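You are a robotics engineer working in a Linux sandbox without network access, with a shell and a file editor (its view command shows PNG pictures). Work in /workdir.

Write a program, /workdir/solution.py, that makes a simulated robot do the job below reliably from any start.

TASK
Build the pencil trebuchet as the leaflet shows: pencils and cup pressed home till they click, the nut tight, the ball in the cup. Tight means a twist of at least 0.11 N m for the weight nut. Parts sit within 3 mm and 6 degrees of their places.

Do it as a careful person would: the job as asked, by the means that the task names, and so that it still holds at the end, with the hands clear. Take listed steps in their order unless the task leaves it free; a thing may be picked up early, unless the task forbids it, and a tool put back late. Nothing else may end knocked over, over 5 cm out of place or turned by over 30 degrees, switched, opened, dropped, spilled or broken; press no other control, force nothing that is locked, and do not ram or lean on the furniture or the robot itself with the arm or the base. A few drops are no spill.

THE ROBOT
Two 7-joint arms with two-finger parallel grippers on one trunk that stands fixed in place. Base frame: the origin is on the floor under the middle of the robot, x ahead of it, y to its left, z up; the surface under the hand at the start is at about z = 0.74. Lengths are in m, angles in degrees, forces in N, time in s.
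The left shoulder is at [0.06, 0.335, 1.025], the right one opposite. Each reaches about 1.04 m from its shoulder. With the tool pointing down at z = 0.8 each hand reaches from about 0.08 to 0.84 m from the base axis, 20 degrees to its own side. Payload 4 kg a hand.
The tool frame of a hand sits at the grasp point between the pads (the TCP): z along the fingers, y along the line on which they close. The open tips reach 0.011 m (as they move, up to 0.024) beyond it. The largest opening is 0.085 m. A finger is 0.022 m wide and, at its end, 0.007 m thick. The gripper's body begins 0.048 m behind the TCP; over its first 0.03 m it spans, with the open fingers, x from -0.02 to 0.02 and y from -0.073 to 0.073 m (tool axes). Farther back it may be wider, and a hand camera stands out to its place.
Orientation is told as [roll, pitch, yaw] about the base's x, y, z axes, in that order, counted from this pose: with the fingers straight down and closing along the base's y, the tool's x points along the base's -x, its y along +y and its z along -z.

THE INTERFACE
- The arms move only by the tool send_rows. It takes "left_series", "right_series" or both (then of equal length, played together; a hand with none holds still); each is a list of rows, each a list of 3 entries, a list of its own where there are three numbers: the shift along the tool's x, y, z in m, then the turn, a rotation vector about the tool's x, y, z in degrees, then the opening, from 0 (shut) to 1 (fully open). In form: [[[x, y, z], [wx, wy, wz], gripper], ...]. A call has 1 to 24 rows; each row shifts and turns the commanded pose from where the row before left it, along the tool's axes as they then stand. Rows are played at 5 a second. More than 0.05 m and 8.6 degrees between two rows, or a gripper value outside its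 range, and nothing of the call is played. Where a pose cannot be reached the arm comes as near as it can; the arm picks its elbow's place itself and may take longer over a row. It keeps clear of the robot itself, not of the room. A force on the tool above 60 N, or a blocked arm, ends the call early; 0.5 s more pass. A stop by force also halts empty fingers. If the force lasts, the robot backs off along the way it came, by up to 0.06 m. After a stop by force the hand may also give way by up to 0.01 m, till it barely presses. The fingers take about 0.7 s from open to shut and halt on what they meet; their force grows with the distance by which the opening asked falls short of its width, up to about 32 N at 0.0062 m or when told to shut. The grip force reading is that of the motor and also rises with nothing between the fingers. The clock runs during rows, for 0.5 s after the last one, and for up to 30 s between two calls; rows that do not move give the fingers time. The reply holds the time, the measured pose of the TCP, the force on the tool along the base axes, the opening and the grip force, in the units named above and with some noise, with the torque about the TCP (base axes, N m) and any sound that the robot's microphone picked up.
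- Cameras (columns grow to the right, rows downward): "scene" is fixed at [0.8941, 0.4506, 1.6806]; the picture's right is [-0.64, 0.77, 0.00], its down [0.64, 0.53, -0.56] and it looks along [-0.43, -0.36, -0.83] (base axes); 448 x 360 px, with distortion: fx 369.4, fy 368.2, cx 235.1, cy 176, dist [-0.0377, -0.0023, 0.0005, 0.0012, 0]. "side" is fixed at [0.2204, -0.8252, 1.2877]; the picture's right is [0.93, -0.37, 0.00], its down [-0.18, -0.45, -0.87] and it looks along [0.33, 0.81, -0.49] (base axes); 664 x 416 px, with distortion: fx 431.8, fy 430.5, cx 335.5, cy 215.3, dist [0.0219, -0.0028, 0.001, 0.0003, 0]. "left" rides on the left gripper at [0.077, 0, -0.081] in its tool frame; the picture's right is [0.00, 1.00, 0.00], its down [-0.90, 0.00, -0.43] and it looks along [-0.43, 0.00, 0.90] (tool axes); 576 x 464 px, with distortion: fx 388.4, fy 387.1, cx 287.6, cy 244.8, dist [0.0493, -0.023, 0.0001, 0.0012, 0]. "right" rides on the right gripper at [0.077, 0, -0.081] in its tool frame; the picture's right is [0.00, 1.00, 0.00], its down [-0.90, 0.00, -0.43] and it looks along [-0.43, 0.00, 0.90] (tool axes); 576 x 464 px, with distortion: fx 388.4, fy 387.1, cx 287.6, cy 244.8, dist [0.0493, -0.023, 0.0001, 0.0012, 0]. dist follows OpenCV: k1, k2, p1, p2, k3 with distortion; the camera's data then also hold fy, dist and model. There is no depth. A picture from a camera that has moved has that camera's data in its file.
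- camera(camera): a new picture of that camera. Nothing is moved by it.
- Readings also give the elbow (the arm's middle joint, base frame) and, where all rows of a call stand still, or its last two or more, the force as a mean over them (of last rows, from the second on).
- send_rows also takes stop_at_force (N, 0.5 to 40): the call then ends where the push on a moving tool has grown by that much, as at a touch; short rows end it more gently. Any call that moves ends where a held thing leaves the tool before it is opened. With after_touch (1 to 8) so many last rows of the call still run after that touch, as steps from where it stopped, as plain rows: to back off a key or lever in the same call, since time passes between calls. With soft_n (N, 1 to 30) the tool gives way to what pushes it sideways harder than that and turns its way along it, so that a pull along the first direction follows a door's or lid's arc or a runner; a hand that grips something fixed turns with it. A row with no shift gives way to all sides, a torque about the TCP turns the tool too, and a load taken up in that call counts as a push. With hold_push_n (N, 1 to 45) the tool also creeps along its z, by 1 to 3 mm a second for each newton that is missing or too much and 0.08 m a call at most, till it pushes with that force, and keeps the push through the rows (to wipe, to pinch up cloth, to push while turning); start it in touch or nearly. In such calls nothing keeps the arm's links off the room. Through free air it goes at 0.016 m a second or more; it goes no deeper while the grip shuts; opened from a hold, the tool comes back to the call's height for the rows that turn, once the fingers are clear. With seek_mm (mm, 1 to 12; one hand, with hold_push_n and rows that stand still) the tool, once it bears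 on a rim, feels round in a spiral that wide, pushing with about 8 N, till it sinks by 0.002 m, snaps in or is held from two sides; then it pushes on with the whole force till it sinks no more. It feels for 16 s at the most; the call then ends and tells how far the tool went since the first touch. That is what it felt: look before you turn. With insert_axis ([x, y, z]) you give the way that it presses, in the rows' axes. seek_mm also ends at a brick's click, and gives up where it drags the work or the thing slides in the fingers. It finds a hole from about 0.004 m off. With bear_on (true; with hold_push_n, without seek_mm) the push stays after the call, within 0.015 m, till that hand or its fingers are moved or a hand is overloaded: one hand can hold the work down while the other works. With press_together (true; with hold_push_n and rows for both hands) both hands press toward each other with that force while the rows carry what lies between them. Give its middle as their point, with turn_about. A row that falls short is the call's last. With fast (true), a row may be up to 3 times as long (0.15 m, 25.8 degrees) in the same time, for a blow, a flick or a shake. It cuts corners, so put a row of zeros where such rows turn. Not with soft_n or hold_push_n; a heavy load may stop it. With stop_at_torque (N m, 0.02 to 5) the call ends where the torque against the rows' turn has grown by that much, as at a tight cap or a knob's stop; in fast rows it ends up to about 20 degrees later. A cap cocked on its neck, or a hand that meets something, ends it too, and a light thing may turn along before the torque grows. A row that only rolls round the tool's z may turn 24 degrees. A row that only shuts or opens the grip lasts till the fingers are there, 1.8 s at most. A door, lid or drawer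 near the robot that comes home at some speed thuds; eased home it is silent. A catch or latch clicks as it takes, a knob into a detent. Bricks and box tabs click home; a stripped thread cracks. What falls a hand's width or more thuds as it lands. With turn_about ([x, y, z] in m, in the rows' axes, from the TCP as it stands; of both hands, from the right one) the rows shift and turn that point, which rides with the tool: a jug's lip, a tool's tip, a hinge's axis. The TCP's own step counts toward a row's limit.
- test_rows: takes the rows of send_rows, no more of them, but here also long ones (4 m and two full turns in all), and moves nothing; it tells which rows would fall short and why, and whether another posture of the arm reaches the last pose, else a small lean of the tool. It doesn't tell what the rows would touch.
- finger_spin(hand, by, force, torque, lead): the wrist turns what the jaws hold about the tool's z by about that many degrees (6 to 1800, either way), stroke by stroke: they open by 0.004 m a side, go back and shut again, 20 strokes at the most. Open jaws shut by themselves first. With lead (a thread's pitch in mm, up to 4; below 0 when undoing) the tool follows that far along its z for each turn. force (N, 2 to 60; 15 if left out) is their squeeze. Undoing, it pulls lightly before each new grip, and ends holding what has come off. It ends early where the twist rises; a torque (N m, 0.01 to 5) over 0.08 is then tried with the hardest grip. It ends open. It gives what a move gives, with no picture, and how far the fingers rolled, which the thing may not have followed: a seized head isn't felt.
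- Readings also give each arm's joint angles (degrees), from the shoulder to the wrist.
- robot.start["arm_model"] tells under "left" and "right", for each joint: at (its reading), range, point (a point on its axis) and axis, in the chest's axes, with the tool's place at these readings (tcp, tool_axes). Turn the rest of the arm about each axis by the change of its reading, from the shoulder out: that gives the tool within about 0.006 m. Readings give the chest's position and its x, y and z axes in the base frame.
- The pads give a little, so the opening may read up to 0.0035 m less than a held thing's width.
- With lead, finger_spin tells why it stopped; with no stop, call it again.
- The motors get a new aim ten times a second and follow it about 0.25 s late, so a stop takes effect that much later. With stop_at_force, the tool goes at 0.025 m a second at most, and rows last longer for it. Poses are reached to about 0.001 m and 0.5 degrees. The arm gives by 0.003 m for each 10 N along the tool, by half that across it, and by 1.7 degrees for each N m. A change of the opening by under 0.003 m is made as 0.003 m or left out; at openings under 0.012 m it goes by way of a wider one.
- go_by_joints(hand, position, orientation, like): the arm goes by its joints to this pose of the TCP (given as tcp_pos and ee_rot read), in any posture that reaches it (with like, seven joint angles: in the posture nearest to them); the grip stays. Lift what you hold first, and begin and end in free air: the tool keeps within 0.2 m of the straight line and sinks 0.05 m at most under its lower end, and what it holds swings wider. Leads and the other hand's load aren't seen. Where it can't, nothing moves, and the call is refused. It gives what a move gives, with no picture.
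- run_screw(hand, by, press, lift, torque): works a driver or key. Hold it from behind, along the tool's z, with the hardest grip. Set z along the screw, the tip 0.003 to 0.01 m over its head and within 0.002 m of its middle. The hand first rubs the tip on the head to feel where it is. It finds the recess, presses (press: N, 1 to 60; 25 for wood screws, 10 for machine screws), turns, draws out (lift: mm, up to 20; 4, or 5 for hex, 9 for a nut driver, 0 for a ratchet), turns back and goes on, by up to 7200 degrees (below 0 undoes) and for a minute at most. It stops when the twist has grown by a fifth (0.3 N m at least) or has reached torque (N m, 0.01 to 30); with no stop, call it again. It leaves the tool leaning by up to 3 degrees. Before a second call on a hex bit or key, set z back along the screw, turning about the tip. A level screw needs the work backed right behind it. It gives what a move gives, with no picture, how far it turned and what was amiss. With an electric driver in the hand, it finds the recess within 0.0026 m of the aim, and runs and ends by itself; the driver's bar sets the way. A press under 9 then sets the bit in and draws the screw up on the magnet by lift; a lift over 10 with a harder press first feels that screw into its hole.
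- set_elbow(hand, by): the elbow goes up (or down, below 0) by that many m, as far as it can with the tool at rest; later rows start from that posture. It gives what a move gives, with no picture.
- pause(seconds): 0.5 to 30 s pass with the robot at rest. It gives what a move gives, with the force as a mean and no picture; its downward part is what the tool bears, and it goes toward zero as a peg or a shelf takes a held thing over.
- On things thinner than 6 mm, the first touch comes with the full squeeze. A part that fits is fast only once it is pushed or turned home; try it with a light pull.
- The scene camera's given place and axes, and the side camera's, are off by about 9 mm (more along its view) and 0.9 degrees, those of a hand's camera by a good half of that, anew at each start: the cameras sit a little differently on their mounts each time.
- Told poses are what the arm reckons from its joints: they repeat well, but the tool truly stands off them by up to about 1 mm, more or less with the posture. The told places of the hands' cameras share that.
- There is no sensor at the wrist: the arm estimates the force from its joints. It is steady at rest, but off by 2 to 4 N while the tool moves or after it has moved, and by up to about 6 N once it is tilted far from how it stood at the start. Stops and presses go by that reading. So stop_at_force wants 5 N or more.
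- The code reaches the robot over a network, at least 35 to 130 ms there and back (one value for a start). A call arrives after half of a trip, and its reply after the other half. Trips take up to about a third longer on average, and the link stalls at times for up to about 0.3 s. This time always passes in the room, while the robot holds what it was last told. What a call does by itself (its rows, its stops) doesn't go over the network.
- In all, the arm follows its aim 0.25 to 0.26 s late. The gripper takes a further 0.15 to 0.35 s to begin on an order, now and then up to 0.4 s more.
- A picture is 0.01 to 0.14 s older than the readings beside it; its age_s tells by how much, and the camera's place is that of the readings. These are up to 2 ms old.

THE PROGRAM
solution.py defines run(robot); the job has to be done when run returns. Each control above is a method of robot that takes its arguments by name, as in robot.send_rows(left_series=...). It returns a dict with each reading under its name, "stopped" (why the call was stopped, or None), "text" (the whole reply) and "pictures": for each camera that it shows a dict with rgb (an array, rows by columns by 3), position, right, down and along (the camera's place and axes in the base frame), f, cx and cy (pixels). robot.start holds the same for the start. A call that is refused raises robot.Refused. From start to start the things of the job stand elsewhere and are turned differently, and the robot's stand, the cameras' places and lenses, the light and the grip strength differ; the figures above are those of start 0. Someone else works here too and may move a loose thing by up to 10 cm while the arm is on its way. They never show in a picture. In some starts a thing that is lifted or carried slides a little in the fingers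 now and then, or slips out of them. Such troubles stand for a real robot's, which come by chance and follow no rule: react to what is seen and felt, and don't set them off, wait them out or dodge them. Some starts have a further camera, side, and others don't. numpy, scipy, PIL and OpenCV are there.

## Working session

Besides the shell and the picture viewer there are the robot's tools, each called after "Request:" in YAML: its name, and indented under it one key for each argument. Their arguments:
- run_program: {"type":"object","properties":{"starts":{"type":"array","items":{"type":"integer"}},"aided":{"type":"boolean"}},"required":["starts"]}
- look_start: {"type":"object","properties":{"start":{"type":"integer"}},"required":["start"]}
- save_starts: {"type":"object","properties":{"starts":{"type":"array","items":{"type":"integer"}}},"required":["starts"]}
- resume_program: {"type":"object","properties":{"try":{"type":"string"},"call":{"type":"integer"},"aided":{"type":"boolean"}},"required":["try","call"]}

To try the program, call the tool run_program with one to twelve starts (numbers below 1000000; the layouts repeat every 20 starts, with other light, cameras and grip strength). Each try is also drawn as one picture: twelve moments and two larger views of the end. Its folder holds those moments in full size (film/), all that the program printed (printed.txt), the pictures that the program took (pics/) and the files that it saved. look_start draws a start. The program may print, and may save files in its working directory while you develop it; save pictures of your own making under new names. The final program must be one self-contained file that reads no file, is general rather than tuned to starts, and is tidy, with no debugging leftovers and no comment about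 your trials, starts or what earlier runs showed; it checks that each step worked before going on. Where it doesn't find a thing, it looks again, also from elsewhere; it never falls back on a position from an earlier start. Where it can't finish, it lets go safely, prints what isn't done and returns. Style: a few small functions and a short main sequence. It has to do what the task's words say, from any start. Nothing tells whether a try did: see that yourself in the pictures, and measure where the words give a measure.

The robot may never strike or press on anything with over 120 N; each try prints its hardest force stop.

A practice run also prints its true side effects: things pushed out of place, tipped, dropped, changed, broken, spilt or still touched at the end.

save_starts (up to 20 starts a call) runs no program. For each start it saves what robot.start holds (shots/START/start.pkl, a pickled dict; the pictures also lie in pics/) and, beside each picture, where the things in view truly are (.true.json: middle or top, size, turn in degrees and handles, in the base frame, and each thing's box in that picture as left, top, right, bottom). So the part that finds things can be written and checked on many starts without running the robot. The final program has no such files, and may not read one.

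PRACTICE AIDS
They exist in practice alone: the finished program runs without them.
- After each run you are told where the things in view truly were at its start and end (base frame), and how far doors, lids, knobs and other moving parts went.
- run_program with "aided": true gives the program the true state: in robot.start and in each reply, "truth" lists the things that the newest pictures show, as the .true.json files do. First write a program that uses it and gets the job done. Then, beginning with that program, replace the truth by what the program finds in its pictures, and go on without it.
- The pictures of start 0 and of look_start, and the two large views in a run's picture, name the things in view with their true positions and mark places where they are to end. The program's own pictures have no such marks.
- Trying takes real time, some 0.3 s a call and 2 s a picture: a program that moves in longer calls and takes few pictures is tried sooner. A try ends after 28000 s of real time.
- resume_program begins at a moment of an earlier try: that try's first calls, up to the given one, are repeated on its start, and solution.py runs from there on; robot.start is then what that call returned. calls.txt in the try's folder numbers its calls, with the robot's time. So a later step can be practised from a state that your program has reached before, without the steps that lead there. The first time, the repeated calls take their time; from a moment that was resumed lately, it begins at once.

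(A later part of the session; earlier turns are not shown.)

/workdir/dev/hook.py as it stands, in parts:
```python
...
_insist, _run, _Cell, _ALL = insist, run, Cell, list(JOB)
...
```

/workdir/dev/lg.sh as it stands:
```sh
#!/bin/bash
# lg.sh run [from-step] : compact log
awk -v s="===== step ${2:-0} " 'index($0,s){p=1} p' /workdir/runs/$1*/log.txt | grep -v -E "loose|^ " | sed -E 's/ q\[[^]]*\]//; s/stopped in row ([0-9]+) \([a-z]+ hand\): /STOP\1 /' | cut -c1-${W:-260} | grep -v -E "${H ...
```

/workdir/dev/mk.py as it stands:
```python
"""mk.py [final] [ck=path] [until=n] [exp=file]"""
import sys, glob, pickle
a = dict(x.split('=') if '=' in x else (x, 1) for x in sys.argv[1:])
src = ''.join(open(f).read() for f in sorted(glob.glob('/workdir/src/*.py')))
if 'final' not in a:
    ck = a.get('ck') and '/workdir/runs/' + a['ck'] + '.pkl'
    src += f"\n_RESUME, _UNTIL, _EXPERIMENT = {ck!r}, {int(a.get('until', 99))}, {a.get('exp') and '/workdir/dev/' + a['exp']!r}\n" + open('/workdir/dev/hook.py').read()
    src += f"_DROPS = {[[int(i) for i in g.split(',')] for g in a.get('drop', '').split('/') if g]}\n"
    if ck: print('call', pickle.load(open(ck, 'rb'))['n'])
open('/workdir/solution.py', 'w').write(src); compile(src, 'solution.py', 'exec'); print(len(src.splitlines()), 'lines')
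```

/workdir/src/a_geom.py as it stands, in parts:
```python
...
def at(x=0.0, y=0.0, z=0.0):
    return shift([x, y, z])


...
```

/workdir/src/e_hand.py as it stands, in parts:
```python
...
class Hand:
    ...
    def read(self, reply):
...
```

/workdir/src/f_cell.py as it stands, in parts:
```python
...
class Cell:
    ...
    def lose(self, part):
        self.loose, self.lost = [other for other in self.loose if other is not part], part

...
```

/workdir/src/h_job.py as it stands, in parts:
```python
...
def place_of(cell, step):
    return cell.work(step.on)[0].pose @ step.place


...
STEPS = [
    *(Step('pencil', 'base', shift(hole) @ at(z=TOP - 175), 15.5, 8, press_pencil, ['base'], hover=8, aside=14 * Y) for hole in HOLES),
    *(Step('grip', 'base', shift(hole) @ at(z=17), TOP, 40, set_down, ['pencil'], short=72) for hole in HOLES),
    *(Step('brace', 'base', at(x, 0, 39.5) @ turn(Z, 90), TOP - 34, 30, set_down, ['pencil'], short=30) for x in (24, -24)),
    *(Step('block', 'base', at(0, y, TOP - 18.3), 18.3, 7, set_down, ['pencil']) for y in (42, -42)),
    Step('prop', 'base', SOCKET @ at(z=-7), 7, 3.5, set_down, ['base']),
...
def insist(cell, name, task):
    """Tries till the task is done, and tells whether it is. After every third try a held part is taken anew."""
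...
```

```bash
cd /workdir/dev; HIDE='^$' W=210 ./lg.sh 049_start5506 18 | sed -n 1,110p | grep -v "^\[9[7-9]" | tail -75
```

```text
[868] locate 0868_l cup 1 merit 0.86 at [423.1 -42.9 750. ] d [-0. 0.5 0. ] rot [-0. 0. 0.2] 
[869] send l5 [421.3 -42.4 807.1] r[0. 0. -148.9] F[-2.2 1. 0.9] w38.5 g0.1 | 
[870] send l4 [423.2 -43.3 806.9] r[0.1 0. -149. ] F[-1.5 -1.1 0.4] w38.5 g0.0 | 
[871] send l4 [422.6 -42.3 805.9] r[0. 0. -149.] F[-2.9 0.8 0.1] w38.5 g0.1 | 
[872] send l4 [423. -43.3 806. ] r[0. 0. -149.] F[-1.8 2. -0.6] w38.5 g0.0 | 
[873] send l9 force=8 [423.1 -42.7 770.4] r[0. 0. -149.] F[-2.1 0. -0.9] w38.5 g0.1 | 
[874] send l1 [423. -42.8 771.6] r[0. 0. -149.] F[-2.7 0.2 -0.8] w29.9 g5.3 | 
[875] send l1 [423. -42.8 771.6] r[0. 0. -149.] F[-2.5 0.2 -0.8] w29.9 g5.0 | 
[877] send l20 [538.6 193.4 994.6] r[-0.2 0. -113.6] F[-1. 1. -0.7] w29.9 g5.2 | 
[879] follow 0879_l cup 1 merit 0.80 at [538.2 193.2 972.8] d [-0.1 0.1 -0.2] rot [0.6 -0.2 -0. ] 
[879] locate 0879_l arm 1 merit 0.56 at [565. 104.8 955.6] d [-0.7 0.5 0. ] rot [0. 0. -0.2] 
[880] send l7 [550.1 219.6 975.1] r[-0.1 -0.7 -113.7] F[-2.2 1. 1.4] w29.9 g5.3 | 
[881] send l4 [551.8 219.2 974.7] r[-0.2 -0.7 -113.7] F[-2.9 0.3 0.9] w29.9 g5.3 | 
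[882] send l4 [551.8 219.5 974.7] r[-0.1 -0.7 -113.7] F[-3. 0.8 -0.5] w29.9 g5.3 | 
[884] send r20 [578.6 0.9 1039.4] r[0. -0.4 126.6] F[-0.3 -1.1 0.3] w9.4 g0.1 | 
[886] locate 0886_r nut 1 merit 0.62 at [578.2 1.5 975. ] d [1.2 -0.2 0. ] rot [-0. -0. 0.1] 
[887] send r5 [579.9 1. 1014.2] r[-0.1 -0.4 126.7] F[-1.2 -0.6 2.5] w9.4 g0.1 | 
[888] send r4 [578. 0.8 1014.3] r[0. -0.4 126.7] F[0.6 1. 3.8] w9.4 g0.0 | 
[889] send r4 [577.8 1.2 1014.2] r[0. -0.4 126.7] F[-0.3 1.5 3.1] w9.4 g0.1 | 
[890] send r4 [578.9 1.9 1014.5] r[0. -0.4 126.7] F[-0.5 -1.8 3.8] w9.4 g0.2 | 
[891] send r12 force=6 [579.4 1.9 1006.4] r[-0.3 -0.3 126.7] F[0.7 -0.5 8.5] w9.7 g0.1 | 
[891] TROUBLE the nut was not felt
[892] send l1 [551.8 219.5 975. ] r[-0.1 -0.6 -113.7] F[-1.5 1.1 -0.7] w29.9 g5.0 | 
[893] send l4 force=15 [552.1 219.8 986.9] r[-0.1 -0.6 -113.6] F[-2.6 0.1 -0.1] w29.9 g4.5 | 
[894] send r1 [579.5 1.9 1006.4] r[-0.2 -0.2 126.6] F[1. 0.2 -0.2] w19.1 g0.1 | 
[895] send r1 [579.5 1.9 1006.6] r[-0.3 -0.2 126.6] F[1. 0.2 -0.3] w19.1 g0.0 | 
[896] send r4 [578.8 1.8 1044.3] r[0.2 -0.3 126.6] F[-0.2 -2.1 0.7] w19.1 g0.1 | 
[898] send r20 [471.5 -400.9 1038.8] r[-0.3 0. -179.9] F[0.8 -1.1 1.9] w19.1 g0.0 | 
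[900] send l3 [538.8 193.4 995.5] r[-0.1 -0.6 -113.7] F[-2.2 1.4 0.9] w29.9 g5.4 | 
[902] follow 0902_l cup 1 merit 0.79 at [538.6 193.6 973.5] d [-0. 0. 0.] rot [-0.4 0.2 -0. ] 
[902] locate 0902_l arm 1 merit 0.62 at [565.5 104.9 955.7] d [0.6 0.1 0. ] rot [0. 0. -0.1] 
[903] send l7 [550.5 218.9 975.5] r[-0.2 -0.1 -113.9] F[-1. 0.3 -0.2] w29.9 g4.9 | 
[904] send l4 [552.6 219.6 974.1] r[-0.2 -0.1 -113.9] F[-1.8 0.1 1.1] w29.9 g4.9 | 
[905] send l4 [552.8 219.5 975. ] r[-0.2 -0.1 -113.9] F[-1. -0.4 0.1] w29.9 g4.6 | 
[906] send l4 [552.4 218.9 974.4] r[-0.2 -0.1 -113.9] F[-2.5 1.3 0.5] w29.9 g5.3 | 
[908] send r20 [579.8 0.9 1038.5] r[0.3 -0.3 126.7] F[0.1 -0.9 0.6] w10.4 g0.1 | 
[910] locate 0910_r nut 1 merit 0.60 at [578.5 1.4 975.1] d [-0.1 -0.1 0. ] rot [-0. -0. -0.4] 
[911] send r5 [579.9 0.4 1013.7] r[-0.1 -0.3 126.2] F[0.4 -2.4 1.6] w10.4 g0.1 | 
[912] send r4 [579.1 1.3 1015.1] r[-0.1 -0.3 126.2] F[0.6 -0.9 1.4] w10.4 g0.0 | 
[913] send r4 [578.2 2.1 1013.9] r[-0.1 -0.3 126.2] F[-0.2 -0.6 1.6] w10.4 g0.1 | 
[914] send r4 [579.1 0.8 1014.4] r[0. -0.3 126.2] F[-0.5 -1.3 -0.1] w10.4 g0.0 | 
[915] send r12 force=6 [578.9 0.7 1006.8] r[0. -0.3 126.2] F[-0.4 0.7 1.4] w10.4 g0.1 | STOP12 ; 
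[916] send r9 [579.2 0.8 1006.6] r[-0.4 -0.2 126.2] F[-0.1 0.1 13.3] w10.4 g0.6 | 
[917] send r6 [579.4 0.9 1006.6] r[-0.6 -0.2 126.2] F[-1.3 -2.1 21.6] w10.8 g0.7 | 
[919] send l4 [539.1 193.6 995.7] r[-0.1 -0.1 -113.9] F[-3.1 1.1 -0.3] w29.9 g4.9 [579.2 1.1 1006.6] r[-0.7 -0.1 126.1] F[-0.3 -2.8 21. ] w10.8 g0.5 | 
[921] follow 0921_l cup 1 merit 0.66 at [538.4 193.1 973.8] d [-0.1 -0.4 -0.5] rot [2.2 -0.9 -0. ] 
[921] locate 0921_l arm 1 merit 0.55 at [566. 105.6 955.7] d [0.4 0.7 0. ] rot [0. 0. 0.] 
[922] send l7 [551.3 220.7 976.5] r[0. -2.3 -113.9] F[-2.2 1.2 1.1] w29.9 g4.8 [579.3 1. 1006.5] r[-0.7 -0.2 126.1] F[-0.4 -2.2 20.8] w10.8 g0.7 | 
[923] send l4 [553.3 220.6 975.1] r[0. -2.2 -113.9] F[-1.8 1.4 1.3] w29.9 g5.1 [579.2 1. 1006.5] r[-0.7 -0.2 126.2] F[-0.3 -1.9 21.4] w10.4 g0.1 | 
[924] send l4 [553.3 220.8 975. ] r[0. -2.3 -113.9] F[-3.5 3. 1. ] w29.9 g5.4 [579.3 0.9 1006.5] r[-0.7 -0.2 126.1] F[-0.5 -2. 21.3] w10.4 g0.4 | 
[925] send l4 [552.9 221.5 975.3] r[0. -2.3 -113.9] F[-2.1 0.4 0.3] w29.9 g5.7 [579.3 1. 1006.5] r[-0.7 -0.2 126.2] F[-0.7 -2. 21.8] w10.4 g0.1 | 
[926] send l5 [552.8 221.2 970.7] r[0.1 -2.3 -113.9] F[-1.9 0.6 3.4] w29.9 g5.3 [579.1 1.3 1006.5] r[-0.7 -0.1 126.2] F[-1.4 -1.4 21. ] w10.4 g0.4 | 
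[927] send l1 [553.5 221.6 969.9] r[0. -2.3 -113.9] F[-1.9 1.7 4.6] w29.9 g5.4 [579.1 1.2 1006.5] r[-0.7 -0.1 126.2] F[-1.3 -1.8 22. ] w10.4 g0.0 | 
[928] send l1 [553. 222. 968.8] r[0. -2.2 -113.9] F[-1.1 3.6 4. ] w29.9 g5.1 [579. 1.2 1006.6] r[-0.7 0. 126.1] F[-0.6 -2.2 21.8] w10.4 g0.1 | 
[929] send l1 [552.7 221.7 967.6] r[0. -2.2 -113.9] F[-0.9 1.8 4.9] w29.9 g5.6 [579. 1.2 1006.6] r[-0.7 0. 126.2] F[-1.1 -2. 22.5] w10.4 g0.6 | 
[930] send l1 [553.1 221.7 966.3] r[0. -2.2 -113.9] F[-1.3 1.4 3.4] w29.9 g5.0 [579.1 1.2 1006.6] r[-0.7 0. 126.2] F[-1.6 -2. 21.7] w10.4 g0.1 | 
[931] send l1 [553.4 221.9 965. ] r[0. -2.2 -113.9] F[-1.1 2.9 4. ] w29.9 g5.6 [579.3 1.2 1006.6] r[-0.7 0. 126.1] F[-2.8 -1.3 25. ] w10.4 g0.2 | 
[932] send l1 [553.3 221.8 963.3] r[0. -2.2 -113.9] F[-1.8 1.6 4.3] w29.9 g5.0 [579.2 1.1 1006.6] r[-0.7 0. 126.2] F[-1.8 -1.2 22.9] w10.4 g0.1 | 
[933] send l1 [552.6 221.8 962.6] r[0. -2.3 -113.9] F[-2.9 2.1 2.5] w29.5 g4.7 [579.3 1. 1006.5] r[-0.7 0. 126.2] F[-0.2 -1.8 23. ] w10.4 g0.0 | 
[934] send l1 [553.6 222.1 961.4] r[0. -2.2 -113.9] F[-2.8 2.1 2.7] w29.5 g5.1 [579.4 0.8 1006.5] r[-0.7 0. 126.1] F[-0.7 -1.6 20.3] w10.8 g0.7 | 
[935] send l1 [553.3 222.2 959.2] r[0. -2.3 -113.9] F[-3.3 1.4 3.2] w29.5 g4.4 [579.4 0.9 1006.4] r[-0.8 0. 126.2] F[-1. -2.1 22.3] w10.8 g0.3 | 
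[936] send l1 [553.6 222.1 958.8] r[0. -2.2 -113.9] F[-2.4 2.8 2.6] w29.5 g4.9 [579.3 0.4 1006.4] r[-0.8 0. 126.1] F[-0.7 -1.9 22.6] w10.8 g0.7 | 
[937] send l1 [553.4 222.3 957.5] r[0. -2.2 -113.9] F[-1.4 1.8 4.7] w29.5 g4.8 [579.5 0.5 1006.4] r[-0.8 0. 126.1] F[-1. -1.7 22.3] w10.8 g0.7 | 
[938] send l1 [553.7 222.1 956.8] r[0. -2.2 -113.9] F[-0.6 2.4 4. ] w29.5 g4.7 [579.5 0.6 1006.4] r[-0.8 0. 126.1] F[-0.2 -0.8 22.3] w10.8 g0.0 | 
[939] send l1 [553.6 222.2 955.3] r[0.1 -2.2 -113.9] F[-2.3 1.7 3.9] w29.5 g4.3 [579.6 0.5 1006.3] r[-0.9 0. 126.1] F[-1. -2.3 22.6] w10.8 g0.4 | 
[940] send l1 [553.4 222.5 954.6] r[0.1 -2.2 -113.9] F[-1.6 1.2 3.6] w29.5 g4.5 [579.6 0.5 1006.3] r[-0.9 0. 126.1] F[-0.8 -2.5 20.5] w11.2 g0.1 | 
[941] send l1 [553.5 222.6 952.3] r[0.1 -2.2 -113.9] F[-1.3 2.2 3.3] w29.5 g4.3 [579.8 0.7 1006.4] r[-0.9 0. 126.1] F[-1.3 -1.6 22.4] w10.8 g0.7 | 
[941] TROUBLE the cup did not click
[942] send l1 [553.1 222.1 951.4] r[-0.1 -2.5 -113.9] F[-2.3 1.1 0.4] w39.2 g0.0 [579.8 0.3 1006.3] r[-0.9 -0.1 126.1] F[-1.3 -2.2 21.3] w10.8 g0.0 | 
[943] send l1 [553.2 222.2 951.7] r[-0.1 -2.4 -113.9] F[-2.4 1.3 0.3] w39.2 g0.0 [579.8 0.4 1006.3] r[-0.9 -0.1 126. ] F[-1.2 -2.2 21.5] w10.8 g0.2 | 
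[944] send l4 [553.8 224.2 996.4] r[0. -2.4 -113.9] F[-2.5 1.6 -0.1] w39.2 g0.2 [580. 0.3 1006.3] r[-0.9 -0.1 126. ] F[-1.2 -2.1 21.3] w10.8 g0.5 | 
[945] send r1 [579.9 0.4 1006.4] r[-0.9 -0.2 126. ] F[-1.5 -1.9 3.2] w21.2 g0.0 | 
[946] send r1 [579.9 0.4 1006.4] r[-0.9 -0.2 126. ] F[-1.7 -1.9 3.2] w21.2 g0.2 | 
[947] send r4 [578.3 0.8 1035.3] r[0.1 -0.2 126. ] F[2.1 -0.9 0.6] w21.2 g0.1 | 
[949] send r20 [470.3 -400.4 1040.2] r[-0.2 0.1 -179.9] F[-1.1 -1.7 1.9] w21.2 g0.1 | 
```

```bash
cd /workdir/dev; cat > e_cup.py <<'E'
def experiment(cell):
    _st['n'] = 947
    for h in cell.hands:
        h.read(h.robot.start); h.aim = h.pose; h.opening = h.width
    cup = [p for p in cell.loose if p.kind == 'cup'][0]; cell.lose(cup); cup.pose = place_of(cell, STEPS[18]); cup.origin = at(423, -43, 740)
    for name, task in _ALL[19:]:
        if not insist(cell, name, task): break
    insist(cell, 'clear', clear_hands)
E
python3 mk.py ck=049_start5506/ck18 exp=e_cup.py; sed -n '940,950p' ../runs/049_start5506/calls.txt | cut -c1-150
```

```text
call 811
1674 lines
940 1584.3 s send_rows
941 1585.2 s send_rows
942 1586.4 s send_rows
943 1587.1 s send_rows
944 1588.6 s send_rows
945 1590.2 s send_rows
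946 1590.9 s send_rows
947 1592.3 s send_rows
948 1592.4 s test_rows
949 1597.0 s send_rows
950 1597.5 s test_rows
```

Request:
resume_program:
  try: "049_start5506"
  call: 947

```text
start 5506: the program ran to its end; ended at 1778 s after 126 calls; force stops 0; side effects: none; picture: runs/050_start5506/film.png
truly, at the start (base frame, m): trebuchet base middle [0.572, 0.071, 0.751], turned -84.0 degrees; pencil grip middle [0.426, 0.371, 0.766], turned 61.0 degrees; pencil grip middle [0.723, 0.395, 0.757], turned 112.0 degrees; pencil grip middle [0.58, 0.488, 0.748], turned -14.0 degrees; pencil grip middle [0.444, 0.003, 0.757], turned -48.0 degrees; cross brace middle [0.524, 0.384, 0.762], turned -1.0 degrees; bearing block middle [0.421, 0.06, 0.759], turned 2.0 degrees; cross brace middle [0.469, 0.385, 0.762], turned -1.0 degrees; bearing block middle [0.456, 0.157, 0.759], turned 85.0 degrees; red prop middle [0.66, -0.273, 0.835], turned -90.0 degrees; throwing arm middle [0.546, -0.143, 0.79], turned 0.0 degrees; steel weight middle [0.519, -0.112, 0.753], turned 109.0 degrees; steel weight middle [0.8, -0.268, 0.744], turned 80.0 degrees; steel weight middle [0.59, -0.296, 0.753], turned 25.0 degrees; cork ball middle [0.368, -0.155, 0.751], turned -123.0 degrees; green pencil middle [0.651, 0.431, 0.838], turned -91.0 degrees
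truly, at the end (base frame, m): trebuchet base middle [0.572, 0.071, 0.751], turned -84.0 degrees; pencil grip middle [0.612, 0.099, 0.779], turned 3.0 degrees; pencil grip middle [0.533, 0.042, 0.779], turned 42.0 degrees; pencil grip middle [0.616, 0.051, 0.779], turned 147.0 degrees; pencil grip middle [0.528, 0.091, 0.779], turned -23.0 degrees; cross brace middle [0.57, 0.095, 0.801], turned 96.0 degrees; bearing block middle [0.53, 0.066, 0.923], turned -84.0 degrees; cross brace middle [0.574, 0.046, 0.801], turned 96.0 degrees; bearing block middle [0.614, 0.076, 0.923], turned 97.0 degrees; red prop middle [0.58, 0.001, 0.841], turned -71.0 degrees; throwing arm middle [0.569, 0.105, 0.956], turned -83.0 degrees; steel weight middle [0.581, 0.002, 0.955], turned 113.0 degrees; steel weight middle [0.581, 0.001, 0.964], turned 109.0 degrees; steel weight middle [0.581, 0.002, 0.946], turned 59.0 degrees; cork ball middle [0.554, 0.219, 0.955], turned -89.0 degrees; green pencil middle [0.617, 0.051, 0.834], turned -129.0 degrees
While trying to fit the cup: the cup is not where it was.
step 21 calls 1073 t 1777.9 cpu 13
```

```bash
cd /workdir/dev; HIDE='\] send [lr][0-9]+ \[.*\| $' W=210 ./lg.sh 050_start5506 18 | head -50; ls ../runs/050_start5506/*.jpg
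```

```text
[947] ===== step 18 fit the cup cpu 2
[962] examine at place cup True [3.4 0.6 8.4] [37.2 68.3 62.9]
[966] locate 0966_l cup 1 merit 0.61 at [558.7 226.3 949.8] d [-0.4 0.1 0.1] rot [0. -0. 0.8] 
[966] TROUBLE the cup is not where it was
[979] examine at place cup True [3.9 0.8 8.1] [33.7 68. 65.1]
[984] locate 0984_l cup 1 merit 0.65 at [559.3 226.7 949.8] d [0. 0.3 0. ] rot [0. -0. 0.5] 
[988] send l9 force=8 [566.2 241.9 965.4] r[-4.8 -34. -109.8] F[-2.1 0.9 1.2] w38.2 g0.1 | 
[995] follow 0995_l cup 1 merit 0.61 at [531.3 202.6 964.5] d [0.3 0.3 -0.2] rot [0.3 -0.6 -0. ] 
[995] locate 0995_l arm 1 merit 0.67 at [569.6 105.7 955.7] d [4. 1.4 0. ] rot [0. 0. -0.5] 
[1001] locate 1001_r nut 1 merit 0.64 at [580.5 2.2 975. ] d [-0.6 -0.3 0. ] rot [-0. -0. -0.2] 
[1006] send r19 force=6 [580.4 2.3 1006.7] r[-0.1 -0.1 126.5] F[-0.2 -0.9 3.2] w10.4 g0.1 | STOP13 ; 
[1012] follow 1012_l cup 1 merit 0.66 at [535.5 204.2 965.5] d [-0.1 0. -0.2] rot [0.7 -1.2 -0. ] 
[1012] locate 1012_l arm 1 merit 0.62 at [569.9 106. 955.7] d [0.2 0.3 0. ] rot [0. 0. -0.1] 
[1021] send l1 [557.7 219.9 967.2] r[-0.3 13.5 -143.3] F[-0.5 3.2 5.3] w29.5 g20.3 [581.7 2. 1006.3] r[-0.9 -0.1 126.5] F[0.4 -3.9 19.2] w11.2 g0.0 | heard: snap
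[1030] locate 1030_l arm 1 merit 0.65 at [571. 107.9 955.7] d [1.2 2. 0. ] rot [0. -0. 0.] 
[1030] locate 1030_l cup 1 merit 0.78 at [558.6 220.4 945.2] d [0.2 -2.1 -0. ] rot [0. -0. -0.] 
[1030] ===== step 19 fit the ball cpu 10
[1036] locate 1036_l ball 1 merit 0.82 at [367.4 -154.5 750.2] d [-0.4 0.2 0. ] rot [0. 0. -0.1] 
[1039] send l9 force=8 [367.9 -155.4 771.1] r[-3.2 -3.1 -149.4] F[-1.6 1.7 1.2] w29.9 g0.1 | 
[1046] follow 1046_l ball 1 merit 0.84 at [547.1 196.9 989.3] d [-0.3 -0.3 0.1] rot [-0.5 0.2 -0. ] 
[1046] locate 1046_l cup 1 merit 0.85 at [558.5 220.1 945.3] d [0. -2.4 0.1] rot [0. -0. -0.] 
[1049] send l2 force=10 [558.5 220. 982.1] r[0. 0.7 -113.1] F[-3.3 1.6 0.9] w22.0 g20.1 | 
[1054] locate 1054_l cup 1 merit 0.73 at [558.9 220.3 945.2] d [0.4 0.2 -0. ] rot [0. -0. -0.] 
[1054] locate 1054_l ball 1 merit 0.82 at [557.2 220.6 955. ] d [-1.8 0.3 -0.2] rot [-0. -0. 0.] 
[1054] ===== step 20 centre the arm cpu 12
[1058] locate 1058_l block 2 merit 0.59 at [572.9 71.4 922.1] d [-1.5 -0.9 0.2] rot [-0. -0. 0.2] 
[1058] locate 1058_l arm 1 merit 0.75 at [571.4 105.3 955.8] d [2.2 0.3 0.1] rot [0. -0. -0.] 
[1061] send l9 force=8 [575.7 49.3 950.6] r[0. -0.1 96.7] F[-2.2 1.2 3.2] w25.6 g0.0 | 
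[1071] locate 1071_l block 2 merit 0.65 at [572.4 71.7 922.4] d [-0.5 0.3 0.3] rot [-0. -0. 0.4] 
[1071] locate 1071_l arm 1 merit 0.79 at [569.1 105.5 956.1] d [0.6 0.2 0. ] rot [0. -0. 0.1] 
[1071] ===== step 21 clear cpu 13
../runs/050_start5506/o0966_l.jpg
../runs/050_start5506/o0984_l.jpg
../runs/050_start5506/o0995_l.jpg
../runs/050_start5506/o1001_r.jpg
../runs/050_start5506/o1012_l.jpg
../runs/050_start5506/o1030_l.jpg
../runs/050_start5506/o1036_l.jpg
../runs/050_start5506/o1046_l.jpg
../runs/050_start5506/o1054_l.jpg
../runs/050_start5506/o1058_l.jpg
../runs/050_start5506/o1071_l.jpg
```

View /workdir/runs/050_start5506/film.png

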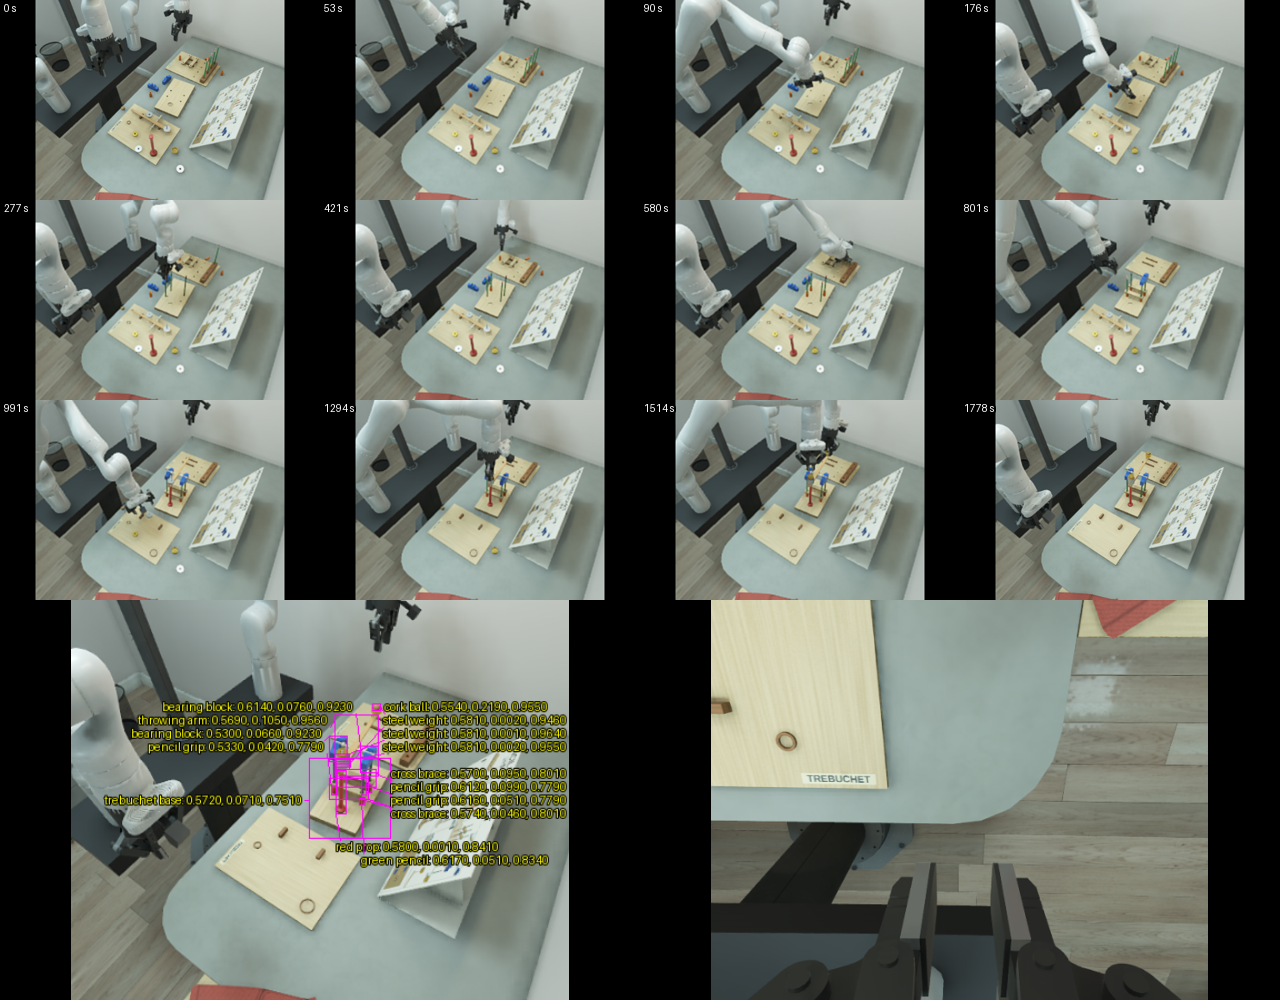

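```bash
cd /workdir/dev; python3 mk.py
```

```text
1674 lines
```

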